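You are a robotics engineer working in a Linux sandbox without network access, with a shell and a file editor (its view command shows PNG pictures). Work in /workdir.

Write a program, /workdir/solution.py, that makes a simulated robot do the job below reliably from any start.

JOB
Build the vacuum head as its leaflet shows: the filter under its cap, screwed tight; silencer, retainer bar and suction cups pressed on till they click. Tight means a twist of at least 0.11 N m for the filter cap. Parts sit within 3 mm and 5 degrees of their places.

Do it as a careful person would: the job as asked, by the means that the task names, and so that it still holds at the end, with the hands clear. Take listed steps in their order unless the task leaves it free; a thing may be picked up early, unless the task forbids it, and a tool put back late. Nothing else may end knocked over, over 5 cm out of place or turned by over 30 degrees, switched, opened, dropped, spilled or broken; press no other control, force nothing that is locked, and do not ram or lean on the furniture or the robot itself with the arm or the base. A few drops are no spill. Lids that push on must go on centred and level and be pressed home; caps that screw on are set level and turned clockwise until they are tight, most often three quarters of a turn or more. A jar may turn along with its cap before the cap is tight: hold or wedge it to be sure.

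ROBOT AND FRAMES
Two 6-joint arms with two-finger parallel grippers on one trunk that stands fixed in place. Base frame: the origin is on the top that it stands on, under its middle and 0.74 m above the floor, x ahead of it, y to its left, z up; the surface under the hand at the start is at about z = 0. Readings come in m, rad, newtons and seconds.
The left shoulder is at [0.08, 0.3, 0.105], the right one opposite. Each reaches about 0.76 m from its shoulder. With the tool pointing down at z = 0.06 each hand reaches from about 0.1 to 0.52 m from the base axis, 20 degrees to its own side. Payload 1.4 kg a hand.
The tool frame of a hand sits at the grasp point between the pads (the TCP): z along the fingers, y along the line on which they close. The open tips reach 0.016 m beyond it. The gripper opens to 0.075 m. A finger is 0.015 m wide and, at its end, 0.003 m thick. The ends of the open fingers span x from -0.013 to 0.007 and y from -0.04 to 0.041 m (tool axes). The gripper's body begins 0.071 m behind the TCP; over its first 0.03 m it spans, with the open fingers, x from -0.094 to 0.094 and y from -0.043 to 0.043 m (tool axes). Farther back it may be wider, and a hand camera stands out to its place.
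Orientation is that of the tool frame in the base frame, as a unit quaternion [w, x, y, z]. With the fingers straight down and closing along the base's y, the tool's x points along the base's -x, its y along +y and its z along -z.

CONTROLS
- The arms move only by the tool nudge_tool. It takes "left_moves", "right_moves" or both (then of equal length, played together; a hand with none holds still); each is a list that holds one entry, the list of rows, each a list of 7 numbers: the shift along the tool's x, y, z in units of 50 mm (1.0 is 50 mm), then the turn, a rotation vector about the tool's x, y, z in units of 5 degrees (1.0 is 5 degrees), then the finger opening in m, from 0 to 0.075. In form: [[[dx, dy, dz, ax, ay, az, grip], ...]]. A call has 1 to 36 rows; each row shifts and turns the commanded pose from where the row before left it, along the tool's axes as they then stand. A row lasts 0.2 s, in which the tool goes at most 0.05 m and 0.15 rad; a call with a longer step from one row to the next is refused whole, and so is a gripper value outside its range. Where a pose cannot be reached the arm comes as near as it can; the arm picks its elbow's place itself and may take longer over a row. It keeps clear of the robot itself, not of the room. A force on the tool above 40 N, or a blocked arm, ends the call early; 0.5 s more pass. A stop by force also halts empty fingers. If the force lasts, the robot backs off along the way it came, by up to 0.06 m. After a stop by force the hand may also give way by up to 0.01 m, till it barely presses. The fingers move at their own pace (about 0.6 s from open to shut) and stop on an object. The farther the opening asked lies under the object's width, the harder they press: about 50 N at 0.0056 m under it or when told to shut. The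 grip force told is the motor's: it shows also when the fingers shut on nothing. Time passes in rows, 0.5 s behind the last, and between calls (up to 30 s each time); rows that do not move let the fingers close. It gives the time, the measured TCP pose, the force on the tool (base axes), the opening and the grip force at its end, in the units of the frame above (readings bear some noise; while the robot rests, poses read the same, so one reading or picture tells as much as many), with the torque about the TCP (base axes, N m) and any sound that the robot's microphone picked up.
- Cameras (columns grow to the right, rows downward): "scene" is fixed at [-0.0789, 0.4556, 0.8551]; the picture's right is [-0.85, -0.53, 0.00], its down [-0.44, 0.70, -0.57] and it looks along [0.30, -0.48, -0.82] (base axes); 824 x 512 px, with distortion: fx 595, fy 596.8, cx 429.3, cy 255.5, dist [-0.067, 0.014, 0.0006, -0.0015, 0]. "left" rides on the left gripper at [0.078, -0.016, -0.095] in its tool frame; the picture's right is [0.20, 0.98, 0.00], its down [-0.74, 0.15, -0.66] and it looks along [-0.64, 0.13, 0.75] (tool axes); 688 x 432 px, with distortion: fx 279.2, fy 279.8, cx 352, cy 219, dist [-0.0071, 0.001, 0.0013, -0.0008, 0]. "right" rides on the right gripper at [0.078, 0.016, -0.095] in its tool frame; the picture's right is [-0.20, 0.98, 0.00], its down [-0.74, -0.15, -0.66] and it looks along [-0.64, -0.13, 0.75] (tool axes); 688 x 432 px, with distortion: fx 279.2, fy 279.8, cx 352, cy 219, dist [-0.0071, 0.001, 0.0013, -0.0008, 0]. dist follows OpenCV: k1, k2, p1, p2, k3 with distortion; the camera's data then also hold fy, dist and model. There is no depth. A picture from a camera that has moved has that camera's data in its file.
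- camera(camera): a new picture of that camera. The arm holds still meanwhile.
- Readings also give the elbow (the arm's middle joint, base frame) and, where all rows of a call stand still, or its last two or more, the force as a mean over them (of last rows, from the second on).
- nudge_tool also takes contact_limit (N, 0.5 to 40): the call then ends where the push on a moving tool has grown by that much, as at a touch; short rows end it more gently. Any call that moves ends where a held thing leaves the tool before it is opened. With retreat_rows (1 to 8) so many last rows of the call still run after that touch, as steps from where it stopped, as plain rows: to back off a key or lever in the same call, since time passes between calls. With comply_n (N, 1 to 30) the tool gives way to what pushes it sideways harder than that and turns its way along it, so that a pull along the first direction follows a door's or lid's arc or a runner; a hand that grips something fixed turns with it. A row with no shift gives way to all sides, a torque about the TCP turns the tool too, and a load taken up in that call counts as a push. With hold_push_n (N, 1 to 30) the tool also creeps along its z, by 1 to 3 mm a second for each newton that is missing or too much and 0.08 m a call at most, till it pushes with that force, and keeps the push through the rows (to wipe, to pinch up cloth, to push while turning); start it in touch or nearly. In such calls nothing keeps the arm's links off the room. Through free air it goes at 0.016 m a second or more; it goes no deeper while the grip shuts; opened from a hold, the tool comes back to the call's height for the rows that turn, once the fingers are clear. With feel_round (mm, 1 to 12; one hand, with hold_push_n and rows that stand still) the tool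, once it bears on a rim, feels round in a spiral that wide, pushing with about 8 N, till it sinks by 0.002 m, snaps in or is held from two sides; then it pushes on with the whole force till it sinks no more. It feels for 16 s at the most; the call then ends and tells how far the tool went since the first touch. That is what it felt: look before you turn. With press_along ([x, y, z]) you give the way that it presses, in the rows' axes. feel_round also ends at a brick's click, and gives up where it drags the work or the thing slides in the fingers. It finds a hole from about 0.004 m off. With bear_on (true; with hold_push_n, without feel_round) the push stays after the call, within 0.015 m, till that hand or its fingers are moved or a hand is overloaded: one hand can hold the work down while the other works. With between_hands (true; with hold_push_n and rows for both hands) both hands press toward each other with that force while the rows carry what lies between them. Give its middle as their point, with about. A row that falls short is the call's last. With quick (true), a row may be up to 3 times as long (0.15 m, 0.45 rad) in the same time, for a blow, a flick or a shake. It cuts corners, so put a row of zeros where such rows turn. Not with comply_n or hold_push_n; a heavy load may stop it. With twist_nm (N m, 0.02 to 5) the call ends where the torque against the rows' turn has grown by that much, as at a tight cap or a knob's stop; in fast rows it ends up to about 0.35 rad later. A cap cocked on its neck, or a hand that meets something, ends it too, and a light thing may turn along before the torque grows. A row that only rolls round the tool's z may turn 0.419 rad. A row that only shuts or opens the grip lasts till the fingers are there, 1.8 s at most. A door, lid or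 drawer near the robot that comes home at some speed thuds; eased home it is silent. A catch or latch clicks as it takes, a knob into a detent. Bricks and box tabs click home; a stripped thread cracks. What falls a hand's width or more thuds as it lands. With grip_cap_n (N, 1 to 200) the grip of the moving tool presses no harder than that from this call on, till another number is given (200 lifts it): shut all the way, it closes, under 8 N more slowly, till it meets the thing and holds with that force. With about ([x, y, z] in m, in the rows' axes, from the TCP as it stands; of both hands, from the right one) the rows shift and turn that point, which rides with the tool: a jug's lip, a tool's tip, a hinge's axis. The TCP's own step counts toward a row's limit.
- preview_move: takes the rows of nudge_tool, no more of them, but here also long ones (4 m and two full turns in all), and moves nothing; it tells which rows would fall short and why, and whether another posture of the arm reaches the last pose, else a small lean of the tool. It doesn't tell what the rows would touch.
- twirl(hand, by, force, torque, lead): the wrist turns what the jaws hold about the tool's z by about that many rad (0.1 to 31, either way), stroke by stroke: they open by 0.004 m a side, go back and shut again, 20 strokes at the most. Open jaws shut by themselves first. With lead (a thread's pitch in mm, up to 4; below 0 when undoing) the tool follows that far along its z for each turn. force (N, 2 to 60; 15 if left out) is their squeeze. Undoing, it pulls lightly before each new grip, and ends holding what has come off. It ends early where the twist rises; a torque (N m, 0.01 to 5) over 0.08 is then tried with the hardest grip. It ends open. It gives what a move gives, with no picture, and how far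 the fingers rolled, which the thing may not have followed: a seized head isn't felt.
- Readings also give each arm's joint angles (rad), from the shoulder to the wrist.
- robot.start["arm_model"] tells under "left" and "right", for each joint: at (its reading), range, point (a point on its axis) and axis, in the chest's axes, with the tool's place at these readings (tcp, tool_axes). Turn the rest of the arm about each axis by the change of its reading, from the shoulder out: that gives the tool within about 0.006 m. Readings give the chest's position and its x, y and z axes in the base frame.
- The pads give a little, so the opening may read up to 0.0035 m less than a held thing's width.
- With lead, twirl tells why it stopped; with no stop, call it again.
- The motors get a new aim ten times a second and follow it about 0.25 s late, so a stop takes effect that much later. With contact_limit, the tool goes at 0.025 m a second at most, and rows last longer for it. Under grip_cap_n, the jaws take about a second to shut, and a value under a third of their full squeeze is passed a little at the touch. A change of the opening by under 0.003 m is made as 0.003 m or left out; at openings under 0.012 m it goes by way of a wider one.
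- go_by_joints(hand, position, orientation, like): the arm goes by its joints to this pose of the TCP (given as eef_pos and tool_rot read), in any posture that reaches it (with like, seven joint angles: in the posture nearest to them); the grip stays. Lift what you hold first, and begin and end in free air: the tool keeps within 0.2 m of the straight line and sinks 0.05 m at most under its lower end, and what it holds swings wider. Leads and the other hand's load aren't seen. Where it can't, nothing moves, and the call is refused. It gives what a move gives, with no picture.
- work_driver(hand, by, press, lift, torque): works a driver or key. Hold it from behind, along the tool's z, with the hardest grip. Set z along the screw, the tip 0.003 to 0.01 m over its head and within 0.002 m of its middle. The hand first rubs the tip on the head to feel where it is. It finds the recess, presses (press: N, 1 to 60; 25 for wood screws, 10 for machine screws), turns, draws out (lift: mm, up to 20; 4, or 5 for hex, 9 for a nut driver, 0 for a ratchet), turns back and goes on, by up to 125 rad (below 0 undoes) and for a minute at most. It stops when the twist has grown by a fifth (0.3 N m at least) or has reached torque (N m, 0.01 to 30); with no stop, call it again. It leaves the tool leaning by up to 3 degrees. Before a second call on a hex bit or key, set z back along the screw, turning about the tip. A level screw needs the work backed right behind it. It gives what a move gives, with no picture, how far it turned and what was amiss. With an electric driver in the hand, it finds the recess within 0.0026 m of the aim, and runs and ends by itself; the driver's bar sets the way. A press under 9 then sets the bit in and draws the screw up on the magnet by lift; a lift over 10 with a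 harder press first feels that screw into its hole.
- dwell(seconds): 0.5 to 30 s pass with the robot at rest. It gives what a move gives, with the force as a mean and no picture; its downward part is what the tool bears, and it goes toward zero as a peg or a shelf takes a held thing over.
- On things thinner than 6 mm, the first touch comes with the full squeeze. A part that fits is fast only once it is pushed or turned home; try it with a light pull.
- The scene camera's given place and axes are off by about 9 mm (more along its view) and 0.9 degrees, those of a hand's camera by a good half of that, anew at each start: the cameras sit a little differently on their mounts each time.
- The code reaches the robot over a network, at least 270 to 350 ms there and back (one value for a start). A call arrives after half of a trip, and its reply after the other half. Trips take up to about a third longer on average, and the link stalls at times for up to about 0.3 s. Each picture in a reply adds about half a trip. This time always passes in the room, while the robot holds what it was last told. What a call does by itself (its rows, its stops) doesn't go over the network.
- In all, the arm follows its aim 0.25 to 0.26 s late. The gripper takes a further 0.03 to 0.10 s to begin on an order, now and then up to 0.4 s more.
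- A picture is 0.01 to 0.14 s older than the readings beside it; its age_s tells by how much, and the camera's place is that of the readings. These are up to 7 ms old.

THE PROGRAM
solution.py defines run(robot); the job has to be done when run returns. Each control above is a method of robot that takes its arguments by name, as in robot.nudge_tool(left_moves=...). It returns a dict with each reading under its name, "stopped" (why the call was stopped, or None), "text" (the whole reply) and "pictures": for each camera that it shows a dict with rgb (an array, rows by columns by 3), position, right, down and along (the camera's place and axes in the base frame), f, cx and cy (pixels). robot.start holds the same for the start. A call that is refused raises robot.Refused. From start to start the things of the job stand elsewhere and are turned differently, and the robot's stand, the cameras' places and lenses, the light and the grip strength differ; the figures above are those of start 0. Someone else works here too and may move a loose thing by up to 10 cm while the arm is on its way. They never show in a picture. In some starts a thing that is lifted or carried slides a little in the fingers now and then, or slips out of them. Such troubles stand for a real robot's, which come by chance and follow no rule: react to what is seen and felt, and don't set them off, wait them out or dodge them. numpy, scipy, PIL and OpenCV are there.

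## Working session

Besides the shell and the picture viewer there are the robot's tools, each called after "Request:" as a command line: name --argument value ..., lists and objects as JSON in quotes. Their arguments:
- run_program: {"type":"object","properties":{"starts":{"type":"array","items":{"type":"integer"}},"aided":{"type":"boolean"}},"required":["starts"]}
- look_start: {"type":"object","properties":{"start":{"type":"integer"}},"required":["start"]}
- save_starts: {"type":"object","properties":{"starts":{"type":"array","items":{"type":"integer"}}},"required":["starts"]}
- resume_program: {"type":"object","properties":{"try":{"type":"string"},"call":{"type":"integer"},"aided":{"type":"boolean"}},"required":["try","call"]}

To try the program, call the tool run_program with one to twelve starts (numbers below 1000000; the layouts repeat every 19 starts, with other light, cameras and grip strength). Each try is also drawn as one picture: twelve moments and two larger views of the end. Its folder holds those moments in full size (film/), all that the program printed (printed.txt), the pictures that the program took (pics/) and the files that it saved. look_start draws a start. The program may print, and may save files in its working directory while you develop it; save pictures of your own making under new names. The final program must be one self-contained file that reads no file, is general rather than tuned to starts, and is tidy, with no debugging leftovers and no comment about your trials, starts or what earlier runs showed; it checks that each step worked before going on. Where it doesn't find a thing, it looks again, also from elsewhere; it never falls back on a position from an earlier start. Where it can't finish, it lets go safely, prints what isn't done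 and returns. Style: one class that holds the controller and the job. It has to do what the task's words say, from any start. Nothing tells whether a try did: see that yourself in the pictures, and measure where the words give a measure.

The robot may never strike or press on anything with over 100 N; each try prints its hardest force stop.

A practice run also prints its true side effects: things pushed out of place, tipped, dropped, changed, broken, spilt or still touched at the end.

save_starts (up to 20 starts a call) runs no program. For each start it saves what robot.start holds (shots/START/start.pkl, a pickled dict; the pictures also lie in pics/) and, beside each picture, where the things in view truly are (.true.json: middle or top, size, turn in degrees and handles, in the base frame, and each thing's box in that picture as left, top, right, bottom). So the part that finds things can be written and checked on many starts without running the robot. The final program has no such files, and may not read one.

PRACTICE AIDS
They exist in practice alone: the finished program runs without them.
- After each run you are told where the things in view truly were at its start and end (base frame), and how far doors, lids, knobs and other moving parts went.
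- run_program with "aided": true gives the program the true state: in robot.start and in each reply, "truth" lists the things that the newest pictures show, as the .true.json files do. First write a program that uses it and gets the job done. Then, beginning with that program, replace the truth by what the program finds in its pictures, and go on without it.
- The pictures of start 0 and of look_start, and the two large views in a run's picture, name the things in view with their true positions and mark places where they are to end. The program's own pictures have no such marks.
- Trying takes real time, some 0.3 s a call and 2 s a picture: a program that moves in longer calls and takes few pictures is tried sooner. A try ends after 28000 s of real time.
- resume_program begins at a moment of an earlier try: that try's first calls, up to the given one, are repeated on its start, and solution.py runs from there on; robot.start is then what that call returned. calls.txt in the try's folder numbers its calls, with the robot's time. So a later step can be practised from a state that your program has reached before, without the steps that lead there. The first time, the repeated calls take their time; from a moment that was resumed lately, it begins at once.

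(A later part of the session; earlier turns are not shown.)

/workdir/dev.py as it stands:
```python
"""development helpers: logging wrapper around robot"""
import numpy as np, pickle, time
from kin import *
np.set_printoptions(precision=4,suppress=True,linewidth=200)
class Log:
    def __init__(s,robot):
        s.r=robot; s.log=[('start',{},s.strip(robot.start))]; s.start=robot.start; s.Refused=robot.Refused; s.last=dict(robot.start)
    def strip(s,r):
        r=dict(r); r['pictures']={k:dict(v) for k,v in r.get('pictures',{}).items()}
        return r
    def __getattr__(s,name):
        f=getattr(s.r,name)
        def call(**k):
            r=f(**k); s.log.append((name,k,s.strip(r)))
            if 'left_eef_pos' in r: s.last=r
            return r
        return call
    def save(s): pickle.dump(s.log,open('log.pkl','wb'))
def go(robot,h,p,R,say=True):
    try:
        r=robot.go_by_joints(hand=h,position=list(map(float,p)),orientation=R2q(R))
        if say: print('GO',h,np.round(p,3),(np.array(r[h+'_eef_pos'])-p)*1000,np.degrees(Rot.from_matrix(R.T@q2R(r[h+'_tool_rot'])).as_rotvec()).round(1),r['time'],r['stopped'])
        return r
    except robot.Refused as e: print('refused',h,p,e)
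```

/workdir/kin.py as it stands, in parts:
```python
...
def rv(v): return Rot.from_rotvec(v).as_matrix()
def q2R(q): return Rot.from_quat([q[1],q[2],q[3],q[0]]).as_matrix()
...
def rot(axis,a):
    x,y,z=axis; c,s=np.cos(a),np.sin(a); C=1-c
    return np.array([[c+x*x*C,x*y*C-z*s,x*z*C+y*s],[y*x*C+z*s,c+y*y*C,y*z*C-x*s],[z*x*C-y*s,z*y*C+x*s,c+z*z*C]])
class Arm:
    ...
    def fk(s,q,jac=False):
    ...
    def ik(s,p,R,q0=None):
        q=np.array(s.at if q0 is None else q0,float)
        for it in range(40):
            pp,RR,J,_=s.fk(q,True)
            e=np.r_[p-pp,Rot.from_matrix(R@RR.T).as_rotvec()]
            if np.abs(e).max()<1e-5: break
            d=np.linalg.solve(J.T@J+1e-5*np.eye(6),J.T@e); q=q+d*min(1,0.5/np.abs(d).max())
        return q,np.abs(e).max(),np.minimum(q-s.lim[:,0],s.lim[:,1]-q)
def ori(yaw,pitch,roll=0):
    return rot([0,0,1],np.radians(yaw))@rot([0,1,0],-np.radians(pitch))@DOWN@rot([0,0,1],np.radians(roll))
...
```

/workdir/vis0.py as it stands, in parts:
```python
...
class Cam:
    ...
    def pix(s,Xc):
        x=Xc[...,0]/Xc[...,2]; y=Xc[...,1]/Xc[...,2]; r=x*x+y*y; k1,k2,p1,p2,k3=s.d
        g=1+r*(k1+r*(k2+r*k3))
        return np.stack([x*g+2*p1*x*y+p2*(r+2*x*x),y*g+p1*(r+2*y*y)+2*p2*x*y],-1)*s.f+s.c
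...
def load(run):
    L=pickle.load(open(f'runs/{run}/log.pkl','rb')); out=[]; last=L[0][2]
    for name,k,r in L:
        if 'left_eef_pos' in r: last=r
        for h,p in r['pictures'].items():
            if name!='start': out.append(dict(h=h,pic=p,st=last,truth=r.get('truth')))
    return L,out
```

View /workdir/tmp/a.png

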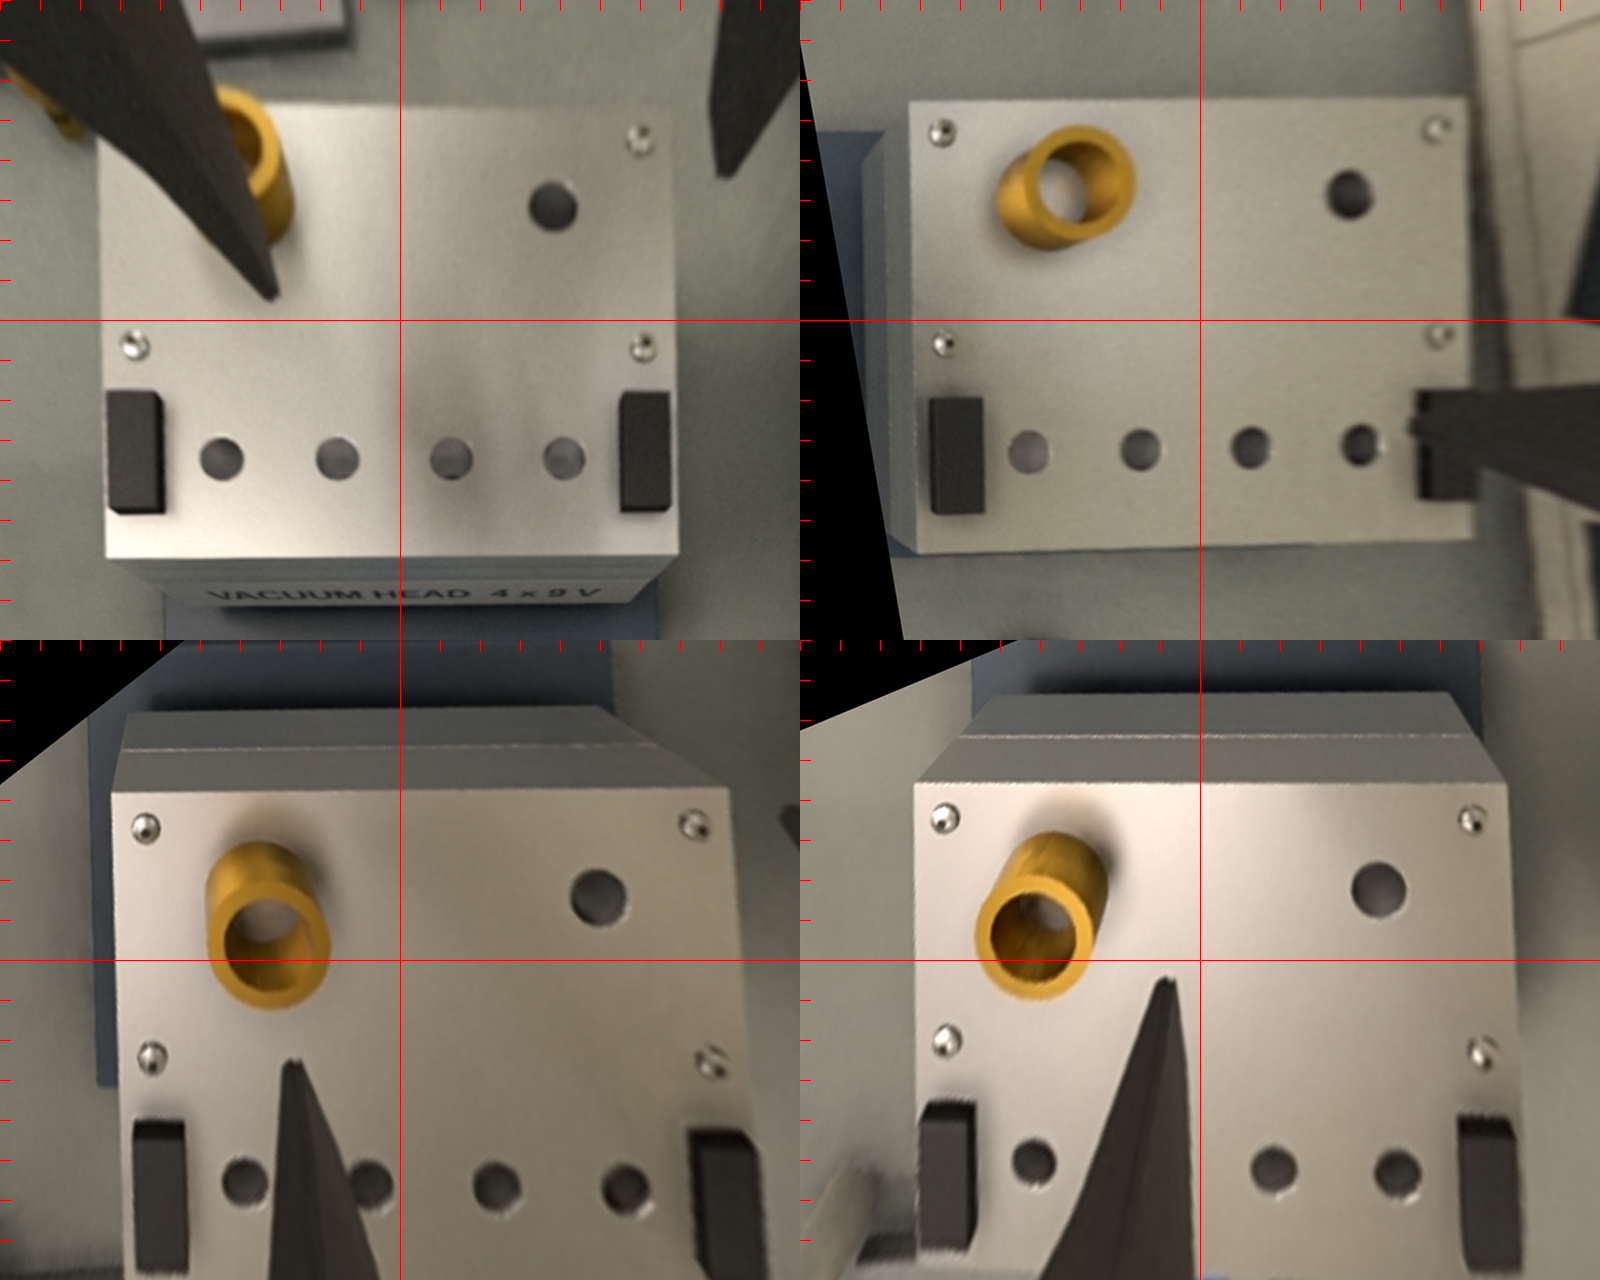

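```bash
cd /workdir; cat > ba.py <<'EOF'
from vis0 import *
from scipy.optimize import least_squares
from scipy.ndimage import map_coordinates
import sys
G0=dict(hx=70,hy=55,zt=65,zb=29,zp=8,pitch=28,ys=-32,rs=5.3,sx=40,sy=28,sr=6.3,cx=-36,cy=28,co=13,ci=10,p0=57,p1=69,pw=14,pz=68)
def circ(x,y,z,r,n):
    a=(np.arange(n)+.5)*2*np.pi/n
    N=np.c_[np.cos(a),np.sin(a),0*a]
    return np.c_[x+r*np.cos(a),y+r*np.sin(a),z+0*a],np.c_[-np.sin(a),np.cos(a),0*a],N
def rect(x0,x1,y0,y1,z,n):
    C=np.array([[x0,y0,z],[x1,y0,z],[x1,y1,z],[x0,y1,z]],float); X=[];T=[]
    for i in range(4):
        t=(np.arange(n)+1)/(n+1); d=C[(i+1)%4]-C[i]; X.append(C[i]+t[:,None]*d); T.append(np.tile(d/np.linalg.norm(d),(n,1)))
    T=np.vstack(T); return np.vstack(X),T,np.c_[T[:,1],-T[:,0],0*T[:,0]]
def model(g):
    # kind: 0 any, 1 dark inside, 2 brass inside, ; vis: 0 always,1 facing,2 not facing
    P=[(rect(-g['hx'],g['hx'],-g['hy'],g['hy'],g['zt'],24),0,0,'top'),
       (rect(-g['hx'],g['hx'],-g['hy'],g['hy'],g['zb'],16),4,1,'low'),
       (rect(-85,85,-70,70,g['zp'],24),1,2,'plate'),(rect(-85,85,-70,70,0,24),1,1,'foot')]
    for i in range(4): P.append((circ((i-1.5)*g['pitch'],g['ys'],g['zt'],g['rs'],16),1,0,'hole'))
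    P.append((circ(g['sx'],g['sy'],g['zt'],g['sr'],16),1,0,'sil'))
    P.append((circ(g['cx'],g['cy'],77,g['co'],28),2,2,'ctop'))
    P.append((circ(g['cx'],g['cy'],77,g['co'],28),4,1,'ctopn'))
    P.append((circ(g['cx'],g['cy'],g['zt'],g['co'],28),2,1,'cbase'))
    P.append((circ(g['cx'],g['cy'],77,g['ci'],24),1,0,'cin'))
    for a,b in ((g['p0'],g['p1']),(-g['p1'],-g['p0'])):
        P.append((rect(a,b,g['ys']-g['pw'],g['ys']+g['pw'],g['pz'],6),1,2,'pad'))
        P.append((rect(a,b,g['ys']-g['pw'],g['ys']+g['pw'],g['zt'],6),1,1,'padb'))
    X,T,N=[np.vstack([p[0][i] for p in P]) for i in range(3)]
    k,v,nm=[np.concatenate([[p[i]]*len(p[0][0]) for p in P]) for i in (1,2,3)]
    return X/1000,T,N,k,v,nm
def hitbox(X,c,lo,hi):
    d=c-X
    with np.errstate(all='ignore'):
        t0=(lo-X)/d;t1=(hi-X)/d
    a=np.minimum(t0,t1).max(1);b=np.maximum(t0,t1).min(1)
    return (b>np.maximum(a,0)+1e-3)
class View:
    def __init__(s,v,Rb,cb):
        s.c=Cam(v['pic']); s.h=v['h']; s.st=v['st']
        s.R0=Rb.T@s.c.R; s.p0=Rb.T@(s.c.p-cb); s.x=np.zeros(6)
        f=cv2.GaussianBlur(s.c.rgb.astype(np.float32),(0,0),0.6); s.L=np.sqrt(f.mean(2)+5)*16; s.Y=(f[...,0]+f[...,1]-2*f[...,2])/(f.sum(2)+30)*200
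    def pose(s,x=None):
        x=s.x if x is None else x
        r=rv(x[3:]); piv=np.array([0,0,.06]); return r@s.R0, r@(s.p0-piv)+piv+x[:3]
    def proj(s,X,x=None):
        R,p=s.pose(x); return s.c.pix((X-p)@R)
    def samples(s,M,mask):
        X,T,N,k,v,nm=M; R,p=s.pose()
        face=((p-X)*N).sum(1)/np.linalg.norm(p-X,axis=1)
        ok=(v==0)|((v==1)&(face>.1))|((v==2)&(face<-.05))
        ok&=~hitbox(X,p,np.array([-.0695,-.0545,.03]),np.array([.0695,.0545,.064]))
        ok&=~(hitbox(X,p,np.array([-.047,.017,.065]),np.array([-.025,.039,.077]))&np.array([n[0]!='c' for n in nm]))
        uv=s.proj(X); t=s.proj(X+T*1e-4)-uv; t/=np.linalg.norm(t,axis=1)[:,None]; n=np.c_[t[:,1],-t[:,0]]
        n*=np.sign(((s.proj(X+N*1e-4)-uv)*n).sum(1))[:,None]
        ok&=(uv[:,0]>8)&(uv[:,0]<680)&(uv[:,1]>8)&(uv[:,1]<424)&(((X-p)@R)[:,2]>.02)
        i=np.nonzero(ok)[0]; i=i[mask[uv[i,1].astype(int),uv[i,0].astype(int)]==0]
        return i,uv[i],n[i]
    def resp(s,uv,n,k):
        def d(img): 
            return map_coordinates(img,[uv[...,1]+.7*n[...,1],uv[...,0]+.7*n[...,0]],order=1)-map_coordinates(img,[uv[...,1]-.7*n[...,1],uv[...,0]-.7*n[...,0]],order=1)
        L=d(s.L);Y=d(s.Y)
        return np.where(k==0,np.abs(L),np.where(k==1,L,np.where(k==2,-Y,-L)))
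    def coarse(s,M,mask):
        i,uv,n=s.samples(M,mask); k=M[3][i]; best=None
        sh=np.array([(a,b) for a in range(-24,25) for b in range(-24,25)],float)
        r=s.resp(uv[None]+sh[:,None],n[None],k[None]); sc=np.clip(r,0,12).sum(1); d=sh[sc.argmax()]
        R,p=s.pose(); z=np.linalg.norm(p-[0,0,.06]); s.x[:3]-=R@np.r_[d/279*z,0]
    def match(s,M,mask,rad):
        i,uv,n=s.samples(M,mask); k=M[3][i]; o=np.arange(-rad,rad+.01,.25)
        r=s.resp(uv[:,None]+o[None,:,None]*n[:,None],n[:,None],k[:,None])
        pk=np.zeros_like(r); pk[:,1:-1]=np.where((r[:,1:-1]>=r[:,2:])&(r[:,1:-1]>r[:,:-2]),r[:,1:-1],0)
        j=(np.minimum(pk,15)*np.exp(-o**2/2/rad**2)+pk*.05).argmax(1); ok=pk[np.arange(len(j)),j]>3
        s.i=i[ok]; s.n=n[ok]; s.uv=(uv+o[j][:,None]*n)[ok]
    def res(s,X,x=None): return ((s.proj(X[s.i],x)-s.uv)*s.n).sum(1)
    def fit(s,M,sc): s.x=least_squares(lambda x:s.res(M[0],x),s.x,loss='cauchy',f_scale=sc,x_scale=[.001]*3+[.01]*3).x
def fmask(V,h):
    a=np.max([cv2.GaussianBlur(v['pic']['rgb'].max(2),(0,0),1) for v in V if v['h']==h],0)
    m=np.median([v['pic']['rgb'].max(2) for v in V if v['h']==h],0)
    m=((m<80)&(a<110)).astype(np.uint8); m[:150]=0
    return cv2.dilate(m,np.ones((7,7),np.uint8))
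def track(run,g):
    L,V=load(run); t=[t for t in L[0][2]['truth'] if 'body' in t['name']][0]
    cb=np.array(t['centre'][:2]+[0]); Rb=rot([0,0,1],np.radians(t['yaw'])); mk={h:fmask(V,h) for h in ('left','right')}
    W=[View(v,Rb,cb) for v in V]; M=model(g)
    for w in W:
        w.mask=mk[w.h]; w.Rb=Rb; w.cb=cb; w.run=run; w.start=L[0][2]; w.coarse(M,w.mask)
        for rad in (8,8,5,5,3,3,2): w.match(M,w.mask,rad); w.fit(M,rad/4)
    return W
if __name__=='__main__':
    g=dict(G0); W=track('004_start0',g)+track('004_start8',g); K=list(g)
    for it in range(5):
        M=model(g); A=np.zeros((len(K),len(K))); b=np.zeros(len(K))
        dM=[(model({**g,k:g[k]+.1})[0]) for k in K]
        for w in W:
            w.match(M,w.mask,3 if it<3 else 2); w.fit(M,.5); r=w.res(M[0]); wt=1/(1+(r/.5)**2)
            if np.mean(np.abs(r)<.5)<.5: continue
            Jg=np.array([(w.res(d)-r)/.1 for d in dM]).T; Jx=np.array([(w.res(M[0],w.x+np.eye(6)[i]*1e-5)-r)/1e-5 for i in range(6)]).T
            Jg=Jg-Jx@np.linalg.solve(Jx.T@(wt[:,None]*Jx),Jx.T@(wt[:,None]*Jg))
            A+=Jg.T@(wt[:,None]*Jg); b+=Jg.T@(wt*r)
        d=-np.linalg.solve(A+np.eye(len(K)),b)*1.3
        for k,x in zip(K,d): g[k]+=x
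        print({k:round(float(v),2) for k,v in g.items()})
    M=model(g); ims=[]
    for w in W: w.match(M,w.mask,2); w.fit(M,.4); w.q=np.mean(np.abs(w.res(M[0]))<.5)
    print(np.array([w.q for w in W]).round(2))
    for nm in sorted(set(M[5])):
        r=np.concatenate([w.res(M[0])[M[5][w.i]==nm] for w in W]); print(nm,len(r),np.median(r).round(2),np.median(np.abs(r)).round(2),end=' | ')
    for w in (W[0],W[17]):
        im=cv2.resize(w.c.rgb[...,::-1].copy(),None,fx=3,fy=3,interpolation=cv2.INTER_CUBIC); i,uv,n=w.samples(M,w.mask)
        for u in uv: cv2.circle(im,tuple(int(x) for x in (u+.5)*3-.5),1,(0,0,255),-1)
        c=(uv.mean(0)*3).astype(int); ims.append(cv2.getRectSubPix(im,(1200,700),(float(c[0]),float(c[1])))[::-1,::-1])
    cv2.imwrite('tmp/a.png',np.vstack(ims))
    pickle.dump([dict(h=w.h,run=w.run,q=w.q,st={k:v for k,v in w.st.items() if k!='pictures'},model=w.start['arm_model'],Rr=w.c.R,pr=w.c.p,Rt=w.Rb@w.pose()[0],pt=w.Rb@w.pose()[1]+w.cb) for w in W],open('tmp/poses.pkl','wb'))
EOF
time python3 ba.py
```

```text
{'hx': 70.19, 'hy': 55.29, 'zt': 64.67, 'zb': 28.78, 'zp': 8.75, 'pitch': 28.02, 'ys': -31.6, 'rs': 5.19, 'sx': 40.09, 'sy': 29.3, 'sr': 6.0, 'cx': -36.17, 'cy': 28.56, 'co': 12.8, 'ci': 9.99, 'p0': 56.43, 'p1': 68.55, 'pw': 13.83, 'pz': 68.29}
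{'hx': 70.35, 'hy': 55.48, 'zt': 64.49, 'zb': 27.81, 'zp': 9.86, 'pitch': 28.07, 'ys': -31.42, 'rs': 5.18, 'sx': 40.08, 'sy': 30.13, 'sr': 5.98, 'cx': -36.23, 'cy': 29.38, 'co': 12.61, 'ci': 9.75, 'p0': 56.22, 'p1': 68.19, 'pw': 13.71, 'pz': 68.54}
{'hx': 70.44, 'hy': 55.5, 'zt': 64.72, 'zb': 26.54, 'zp': 10.8, 'pitch': 28.09, 'ys': -31.38, 'rs': 5.18, 'sx': 40.13, 'sy': 30.71, 'sr': 6.02, 'cx': -36.19, 'cy': 30.46, 'co': 12.59, 'ci': 9.36, 'p0': 56.03, 'p1': 67.44, 'pw': 13.55, 'pz': 69.23}
{'hx': 70.53, 'hy': 55.45, 'zt': 64.88, 'zb': 25.67, 'zp': 11.2, 'pitch': 28.11, 'ys': -31.31, 'rs': 5.18, 'sx': 40.18, 'sy': 31.0, 'sr': 6.05, 'cx': -36.2, 'cy': 31.05, 'co': 12.66, 'ci': 9.26, 'p0': 55.99, 'p1': 67.11, 'pw': 13.5, 'pz': 69.59}
{'hx': 70.55, 'hy': 55.46, 'zt': 64.88, 'zb': 25.24, 'zp': 11.24, 'pitch': 28.11, 'ys': -31.28, 'rs': 5.18, 'sx': 40.2, 'sy': 31.12, 'sr': 6.07, 'cx': -36.21, 'cy': 31.22, 'co': 12.68, 'ci': 9.26, 'p0': 55.95, 'p1': 67.09, 'pw': 13.51, 'pz': 69.57}
[0.84 0.82 0.79 0.81 0.88 0.78 0.77 0.79 0.87 0.86 0.8  0.78 0.86 0.86 0.9  0.83 0.49 0.84 0.71 0.88 0.89 0.85 0.77 0.84 0.84 0.93 0.63 0.7  0.82 0.89 0.86 0.48 0.9  0.87 0.94 0.52 0.92 0.89 0.9
 0.87 0.87 0.81 0.82 0.94 0.84 0.86 0.9  0.88 0.87 0.87 0.71 0.9  0.84 0.81 0.88 0.81]
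cbase 555 0.25 0.32 | cin 956 0.0 0.16 | ctop 660 0.01 0.16 | ctopn 235 -0.44 0.45 | foot 609 0.54 0.97 | hole 3086 0.01 0.23 | low 711 -0.05 0.14 | pad 1132 -0.02 0.23 | padb 1017 0.2 0.26 | plate 845 -0.05 0.23 | sil 792 0.03 0.22 | top 4486 -0.02 0.16 | 
real	0m15.897s
user	0m14.675s
sys	0m0.863s
```

View /workdir/tmp/a.png

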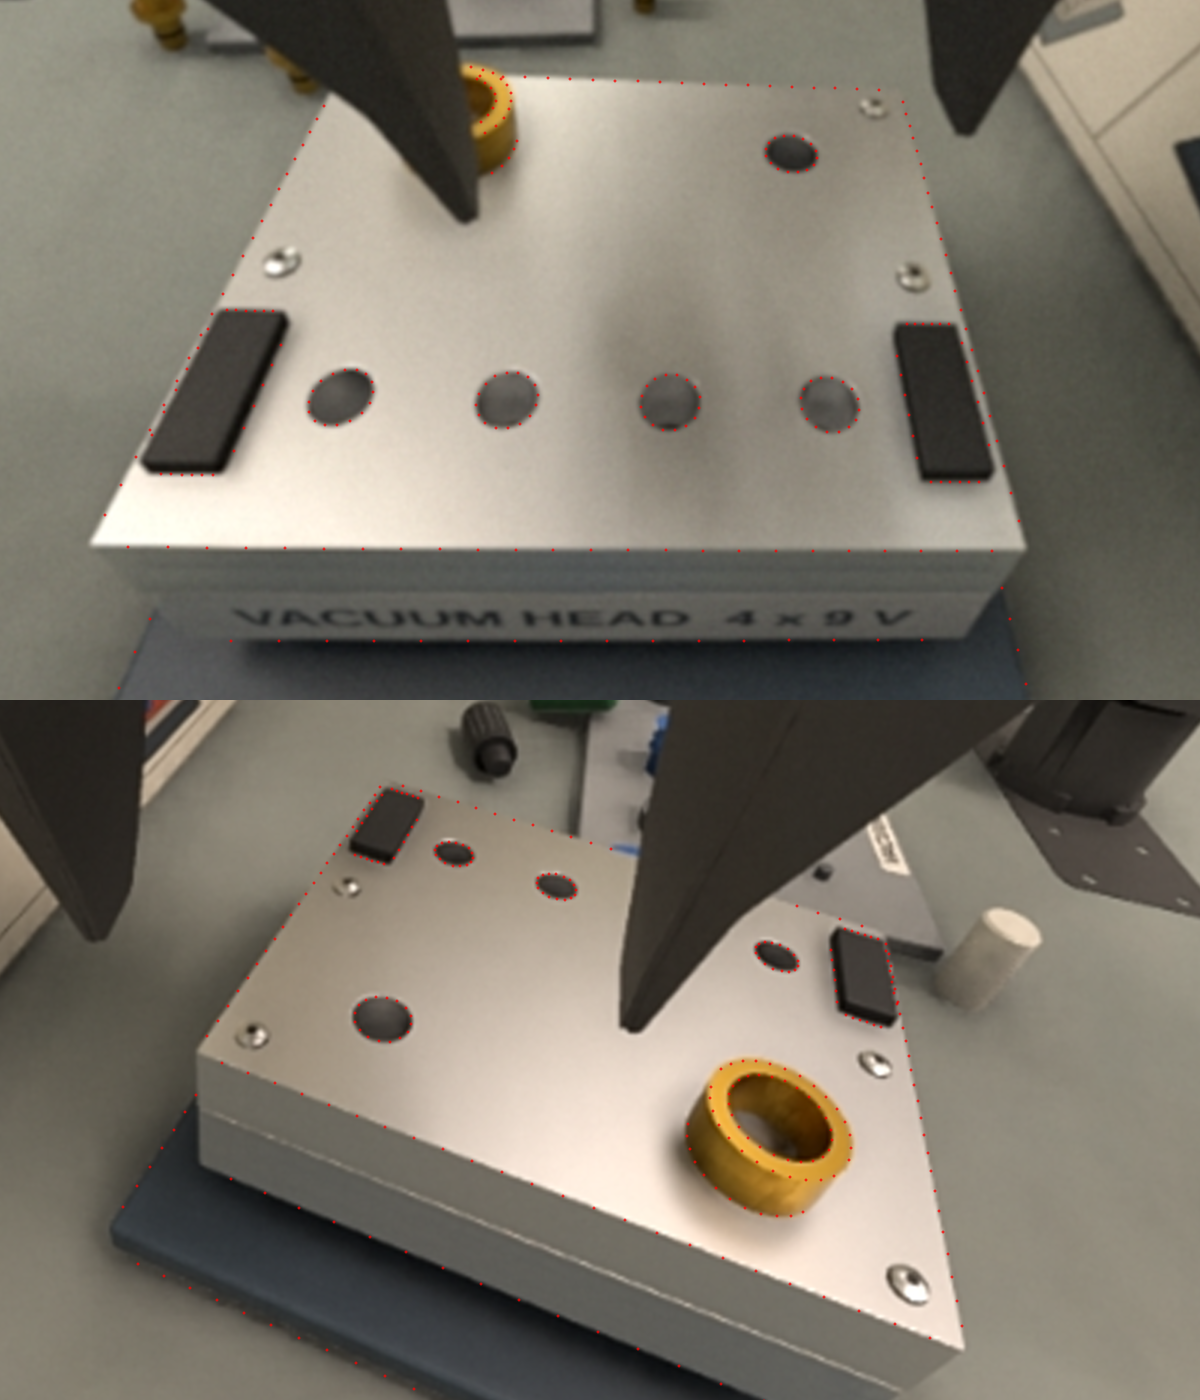

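```bash
cd /workdir; sed -i "s/^G0=.*/G0=dict(hx=70,hy=55,zt=65,zb=25,zp=11,pitch=28,ys=-31,rs=5.2,sx=40,sy=31,sr=6.05,cx=-36,cy=31,co=12.6,ci=9.3,p0=55.7,p1=66.7,pw=13.4,pz=69.5)/; s/,(rect(-85,85,-70,70,0,24),1,1,'foot')//" ba.py
sed -i "s/A+np.eye(len(K))/A+np.diag([1e9 if k in ('pitch','zt') else 1 for k in K])/" ba.py; python3 ba.py | tail -4
cat > t2.py <<'EOF'
from vis0 import *
from scipy.optimize import least_squares
D=pickle.load(open('tmp/poses.pkl','rb'))
def mount(h):
    sg=1 if h=='left' else -1
    R=np.array([[0.2*sg,0.98,0],[-.738,.151*sg,-.658],[-.644,.131*sg,.753]]).T; u,_,v=np.linalg.svd(R)
    return u@v,np.array([.078,-.016*sg,-.095])
for run in sorted(set(d['run'] for d in D)):
  for h in ('right','left'):
    S=[d for d in D if d['run']==run and d['h']==h and d['q']>.72]
    a=Arm(S[0]['model'][h],np.array([0,0,.105])); Rm,pm=mount(h)
    print(run,h,len(S))
    for d in S:
        d['Rtool']=d['Rr']@Rm.T; d['ptool']=d['pr']-d['Rtool']@pm
        d['qq']=a.ik(d['ptool'],d['Rtool'],np.array(d['st'][h+'_joint angles'])[Arm.IDX])[0]
        Rt=d['Rt']@Rm.T; pt=d['pt']-Rt@pm; qt=a.ik(pt,Rt,d['qq'])[0]
        if run.endswith('0'): print(d['qq'].round(2),'tcp err',((pt-d['ptool'])*1000).round(1),'rot(base)',np.degrees(Rot.from_matrix(Rt@d['Rtool'].T).as_rotvec()).round(1),'dq',np.degrees(qt-d['qq']).round(1))
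    def res(x,mode):
        out=[]
        for d in S:
            p,R=a.fk(d['qq']+x[:6]); Rc=R@rv(x[9:12])@Rm; pc=p+R@(pm+x[6:9])
            if mode>0: pc=rv([x[15],x[16],0])@pc+x[12:15]; Rc=rv([x[15],x[16],0])@Rc
            # error at a point 0.15 in front of the camera
            out+=list((pc+Rc[:,2]*.15-d['pt']-d['Rt'][:,2]*.15)*1000)+list(np.degrees(Rot.from_matrix(Rc@d['Rt'].T).as_rotvec())*3)
        return np.r_[out,x[:6]/.05,x[6:9]/.005,x[9:12]/.01,x[12:15]/.01,x[15:]/.02]
    for mode in (0,1):
        f=least_squares(res,np.zeros(17),args=(mode,)); r=f.fun[:-17].reshape(-1,6)
        print('  mode',mode,'dq',np.degrees(f.x[:6]).round(1),'cam',(f.x[6:9]*1000).round(1),np.degrees(f.x[9:12]).round(1),'base',(f.x[12:15]*1000).round(1),np.degrees(f.x[15:]).round(1),'rms',r[:,:3].std(0).round(2),(r[:,3:].std(0)/3).round(2))
EOF
python3 t2.py
```

```text
{'hx': 70.24, 'hy': 55.23, 'zt': 65.0, 'zb': 25.56, 'zp': 10.8, 'pitch': 28.0, 'ys': -31.13, 'rs': 5.17, 'sx': 40.07, 'sy': 31.05, 'sr': 6.09, 'cx': -36.03, 'cy': 31.16, 'co': 12.65, 'ci': 9.23, 'p0': 55.65, 'p1': 66.78, 'pw': 13.49, 'pz': 69.59}
[0.85 0.86 0.8  0.81 0.92 0.79 0.78 0.79 0.86 0.87 0.81 0.78 0.86 0.85 0.92 0.89 0.54 0.87 0.64 0.9  0.93 0.84 0.68 0.87 0.88 0.9  0.63 0.69 0.91 0.93 0.95 0.87 0.89 0.93 0.93 0.89 0.95 0.94 0.97
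 0.91 0.93 0.92 0.88 0.9  0.92 0.92 0.88 0.92 0.89 0.9  0.74 0.91 0.84 0.8  0.9  0.81]
cbase 561 0.25 0.26 | cin 976 -0.0 0.24 | ctop 649 -0.0 0.24 | ctopn 261 -0.25 0.26 | hole 3127 0.0 0.25 | low 753 -0.0 0.02 | pad 1162 -0.0 0.24 | padb 1023 0.24 0.25 | plate 858 -0.0 0.22 | sil 831 0.01 0.25 | top 4506 -0.0 0.21 | 004_start0 right 14
[ 0.86  0.45  1.26  1.26  1.5  -0.8 ] tcp err [ 0.3  4.5 -1.8] rot(base) [-0.3 -1.6 -1. ] dq [ 1.   0.1  0.5 -1.4  1.7  1.7]
[ 0.97  0.2   1.52  1.39  1.55 -1.43] tcp err [-1.6  5.2 -1.7] rot(base) [-0.2 -1.7 -1. ] dq [ 1.5  0.1  0.5 -1.5  1.6  2.5]
[ 1.02  0.03  1.58  1.36  1.54 -0.88] tcp err [-0.   4.6 -1.8] rot(base) [-0.  -1.6 -1.1] dq [ 1.3  0.1  0.5 -1.4  1.7  2.1]
[ 0.89  0.52  1.17  1.3   1.35 -0.27] tcp err [ 2.1  2.8 -3.4] rot(base) [-0.5 -1.6 -1.1] dq [ 0.6 -0.1  0.8 -1.6  1.8  1.4]
[ 0.84  0.52  1.15  1.38  1.54 -0.66] tcp err [ 0.6  4.5 -2.2] rot(base) [-0.2 -1.6 -1. ] dq [ 0.9  0.   0.6 -1.5  1.5  1.7]
[0.99 0.32 1.5  1.02 1.84 0.01] tcp err [ 0.2  2.9 -1.4] rot(base) [ 0.1 -1.6 -0.8] dq [ 0.8 -0.1  0.7 -1.3  1.8  1.2]
[1.06 0.27 1.38 1.15 1.82 0.97] tcp err [ 0.5  1.9 -2.9] rot(base) [-0.3 -1.3 -1.2] dq [ 0.8  0.1  0.6 -0.7  1.9  1.5]
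[0.93 0.38 1.25 1.27 1.64 0.63] tcp err [ 1.2  1.5 -2.9] rot(base) [-0.2 -1.5 -1.1] dq [ 0.6 -0.5  1.3 -1.5  1.6  1.3]
[0.83 0.44 1.16 1.34 1.6  1.18] tcp err [ 0.4  0.7 -2.8] rot(base) [-0.7 -1.4 -1.2] dq [ 0.7 -0.6  1.4 -1.2  1.9  1.5]
[ 0.8   0.38  1.28  1.2   1.54 -0.86] tcp err [-0.1  5.1 -1. ] rot(base) [-0.3 -1.3 -0.9] dq [ 1.   0.2  0.2 -1.1  1.6  1.6]
[0.97 0.13 1.55 1.16 1.76 0.07] tcp err [ 0.5  3.1 -1.5] rot(base) [ 0.  -1.6 -0.9] dq [ 0.9 -0.1  0.7 -1.2  1.8  1.4]
[ 1.02  0.05  1.56  1.16  1.6  -0.01] tcp err [ 0.8  3.3 -1.9] rot(base) [-0.1 -1.5 -1.2] dq [ 1.   0.1  0.5 -1.2  2.   1.5]
[ 1.09  0.2   1.46  1.21  1.66 -0.24] tcp err [ 0.  4. -2.] rot(base) [-0.  -1.5 -1. ] dq [ 1.   0.2  0.4 -1.1  1.8  1.5]
[ 1.02  0.15  1.58  1.08  1.62 -0.54] tcp err [-0.6  4.4 -1.5] rot(base) [ 0.  -1.5 -1. ] dq [ 1.2  0.1  0.5 -1.3  1.9  1.6]
  mode 0 dq [ 1.  -0.2  1.7 -1.9  1.5  1.5] cam [-2.2 -1.4 -2.8] [ 0.4 -0.2  0.1] base [0. 0. 0.] [0. 0.] rms [0.49 0.46 0.39] [0.16 0.1  0.15]
  mode 1 dq [ 0.4  0.3  0.6 -1.1  0.8  1.2] cam [-2.  -1.6 -2.2] [ 0.3 -0.2  0.1] base [-0.5 -0.5 -4.7] [-0.2 -0.7] rms [0.28 0.33 0.23] [0.1  0.09 0.11]
004_start0 left 9
[ 0.74  0.22  1.52  1.15  1.43 -0.47] tcp err [  4.4   2.2 -10.8] rot(base) [ 2.8  2.  -1.9] dq [-0.4  3.6 -2.3  2.4  0.2 -2.4]
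[ 1.06  0.35  1.38  1.41  1.57 -0.7 ] tcp err [  3.6   6.4 -11.2] rot(base) [ 3.1  1.6 -1.9] dq [-0.7  2.2  0.1  1.2  0.2 -2.6]
[ 0.68  0.44  1.24  1.32  1.36 -0.8 ] tcp err [ 1.6  1.6 -9.8] rot(base) [ 2.3  2.4 -1.8] dq [-0.1  3.6 -3.   3.2  0.1 -2. ]
[ 0.76  0.2   1.54  1.17  1.22 -1.01] tcp err [ -1.4   2.5 -10.3] rot(base) [ 2.5  1.9 -1.7] dq [ 0.1  2.5 -1.1  2.3  0.2 -1.8]
[ 0.85  0.15  1.51  1.23  1.51 -1.14] tcp err [ -0.9   4.3 -13.6] rot(base) [ 2.9  2.1 -1.9] dq [-0.3  2.   0.2  1.5 -0.2 -2.3]
[ 0.88  0.04  1.75  1.19  1.37 -1.46] tcp err [ -3.6   7.8 -12.7] rot(base) [ 2.8  2.1 -1.7] dq [-0.4  1.5  0.9  1.6 -0.1 -2.2]
[0.91 0.53 1.12 1.39 1.66 0.  ] tcp err [  9.3   6.  -11.3] rot(base) [ 3.6  1.9 -2. ] dq [-1.1  4.2 -3.5  3.   0.5 -3.2]
[ 0.98  0.17  1.67  1.26  1.54 -1.43] tcp err [ -2.7   9.7 -12.2] rot(base) [ 3.1  2.2 -1.8] dq [-0.6  1.3  1.3  1.3 -0.  -2.4]
[0.81 0.12 1.55 1.19 1.68 0.57] tcp err [ 12.2   9.6 -11.5] rot(base) [ 3.8  2.1 -1.9] dq [-2.1  3.9 -2.3  2.1  0.  -4.3]
  mode 0 dq [-1.7  1.9 -1.   2.9  0.3 -3.3] cam [-8.3 -2.7  6.7] [ 0.2 -0.3  0.2] base [0. 0. 0.] [0. 0.] rms [0.75 1.54 1.1 ] [0.19 0.24 0.1 ]
  mode 1 dq [ 0.1  0.3  1.3  2.3 -0.3 -1.7] cam [-8.5 -1.9  4. ] [-0.2 -0.3  0.2] base [14.4  3.5 -3.2] [ 0.4 -0.3] rms [0.31 0.31 0.28] [0.09 0.07 0.08]
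004_start8 right 14
  mode 0 dq [-1.8 -0.3  1.1  1.4 -2.7  1.1] cam [-1.3  1.7 -2. ] [-0.2 -0.3 -0. ] base [0. 0. 0.] [0. 0.] rms [0.88 0.94 0.63] [0.21 0.11 0.1 ]
  mode 1 dq [-0.5  0.3  0.5  1.4 -3.2  2.4] cam [-2.3  2.2 -3.7] [ 0.1 -0.2  0. ] base [  7.7 -10.4  -3.7] [-0.3 -0.5] rms [0.51 0.43 0.32] [0.09 0.07 0.09]
004_start8 left 14
  mode 0 dq [ 0.6 -1.1  1.  -1.4  0.6  2.2] cam [7.8 1.4 3.5] [-0.1  0.  -0.2] base [0. 0. 0.] [0. 0.] rms [0.55 0.79 1.25] [0.09 0.19 0.16]
  mode 1 dq [-0.3  0.  -0.  -1.7  0.3  1.4] cam [7.4 1.2 1. ] [ 0.1  0.1 -0.1] base [-8.2 -0.2 -0.5] [0.2 0. ] rms [0.45 0.55 0.31] [0.08 0.1  0.16]
```

```bash
cd /workdir; cat >> dev.py <<'EOF'
def pose(r,h): return np.array(r[h+'_eef_pos']),q2R(r[h+'_tool_rot'])
_out=open('out.txt','a') if __import__('os').getcwd().startswith('/workdir/runs') else None
def say(*a): print(*a,file=_out,flush=True)
EOF
cat > solution.py <<'EOF'
import sys; sys.path.insert(0,'/workdir')
from dev import *
def run(robot):
    robot=Log(robot); st=robot.start
    def nud(h,rows,**k):
        p0,R0=pose(robot.last,h); t0=robot.last['time']
        r=robot.nudge_tool(**{h+'_moves':[[list(map(float,x)) for x in rows]]},**k); p,R=pose(r,h)
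        say('cmd',(np.sum(rows,0)[:6]*[50,50,50,5,5,5]).round(1),'got',(R0.T@(p-p0)*1000).round(1),np.degrees(Rot.from_matrix(R0.T@R).as_rotvec()).round(1),'F',r[h+'_ft_force'],r[h+'_ft_torque'],'w',r[h+'_gripper_width'],r[h+'_gripper_force'],'dt %.1f'%(r['time']-t0),r['stopped'])
        return r
    for h in ('left','right'):
        sg=1 if h=='left' else -1
        go(robot,h,np.array([0.40,0.2*sg,0.25]),ori(-10*sg,40),False)
        for w in (0.075,0.06,0.045,0.03,0.018,0.0,0.075):
            nud(h,[[0,0,0,0,0,0,w]]*3); robot.camera(camera=h)
    go(robot,'right',np.array([0.30,-0.10,0.22]),ori(80,40),False)
    for p,R in (([0.33,0.08,0.15],ori(-30,15)),([0.33,0.08,0.15],ori(-30,15,60)),([0.33,0.08,0.15],ori(-30,15,-60)),([0.33,0.08,0.15],ori(-30,15,110))):
        go(robot,'left',np.array(p),R,False); robot.camera(camera='right')
    h='right'; g=0.075
    go(robot,h,np.array([0.33,-0.2,0.13]),ori(10,15),False)
    for i in range(3): nud(h,[[0,0,0,0,0,0,g]])
    for ax in range(3):
        for d in (1,1,1,1,-1,-1,-1,-1,-1,3,3,-3,-3,10,-10):
            row=[0]*6+[g]; row[ax]=d/50; nud(h,[row])
    for i in range(3):
        nud(h,[[0,0,0.5,0,0,0,g]]*3); nud(h,[[0,0,-0.5,0,0,0,g]]*3)
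    robot.save()
EOF
```

```text
(no output)
```

Request:
run_program --starts '[0]'

```text
start 0: the program ran to its end; ended at 104 s after 94 calls; force stops 0; side effects: none; picture: runs/005_start0/film.png
truly, at the start (base frame, m): vacuum head body middle [0.314, 0.008, 0.039], turned -6.0 degrees; cup stem middle [0.156, 0.168, 0.027], turned -162.0 degrees; cup stem middle [0.264, 0.373, 0.027], turned -146.0 degrees; cup stem middle [0.209, 0.141, 0.027], turned 53.0 degrees; air filter middle [0.166, -0.107, 0.017], turned 59.0 degrees; retainer bar middle [0.275, 0.26, 0.02], turned -90.0 degrees; suction cup middle [0.246, -0.334, 0.012], turned 97.0 degrees; suction cup middle [0.293, -0.102, 0.012], turned -73.0 degrees; suction cup middle [0.221, -0.22, 0.02], turned -141.0 degrees; suction cup middle [0.274, -0.203, 0.02], turned 91.0 degrees; filter cap middle [0.321, -0.252, 0.022], turned -3.0 degrees; silencer middle [0.354, -0.19, 0.01], turned -161.0 degrees; stem board middle [0.24, 0.26, 0.013], turned -90.0 degrees; box leaflet middle [0.571, -0.412, 0.133], turned -90.0 degrees; cup board middle [0.24, -0.22, 0.01], turned -90.0 degrees; backup pack leaflet middle [0.571, 0.452, 0.133], turned -90.0 degrees
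truly, at the end (base frame, m): vacuum head body middle [0.314, 0.008, 0.039], turned -6.0 degrees; cup stem middle [0.264, 0.373, 0.027], turned -146.0 degrees; cup stem middle [0.33, 0.185, 0.027], turned 172.0 degrees; air filter middle [0.166, -0.107, 0.017], turned 59.0 degrees; retainer bar middle [0.275, 0.26, 0.02], turned -90.0 degrees; suction cup middle [0.246, -0.334, 0.012], turned 97.0 degrees; suction cup middle [0.293, -0.102, 0.012], turned -73.0 degrees; suction cup middle [0.221, -0.22, 0.02], turned -141.0 degrees; suction cup middle [0.274, -0.203, 0.02], turned 91.0 degrees; filter cap middle [0.321, -0.252, 0.022], turned -3.0 degrees; silencer middle [0.354, -0.19, 0.01], turned -161.0 degrees; cup board middle [0.24, -0.22, 0.01], turned -90.0 degrees; stem board middle [0.24, 0.26, 0.013], turned -90.0 degrees; vacuum head leaflet middle [0.571, 0.02, 0.133], turned -90.0 degrees; teal t-shirt middle [0.315, -0.481, 0.011], its own corners (two of the hem, then the upper outer ends) [[0.435, -0.457, 0.013], [0.433, -0.522, 0.009], [0.347, -0.551, 0.009], [0.348, -0.408, 0.011]], the middle of its top edge [0.44, -0.478, 0.008], 28% lying open; box leaflet middle [0.571, -0.412, 0.133], turned -90.0 degrees
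```

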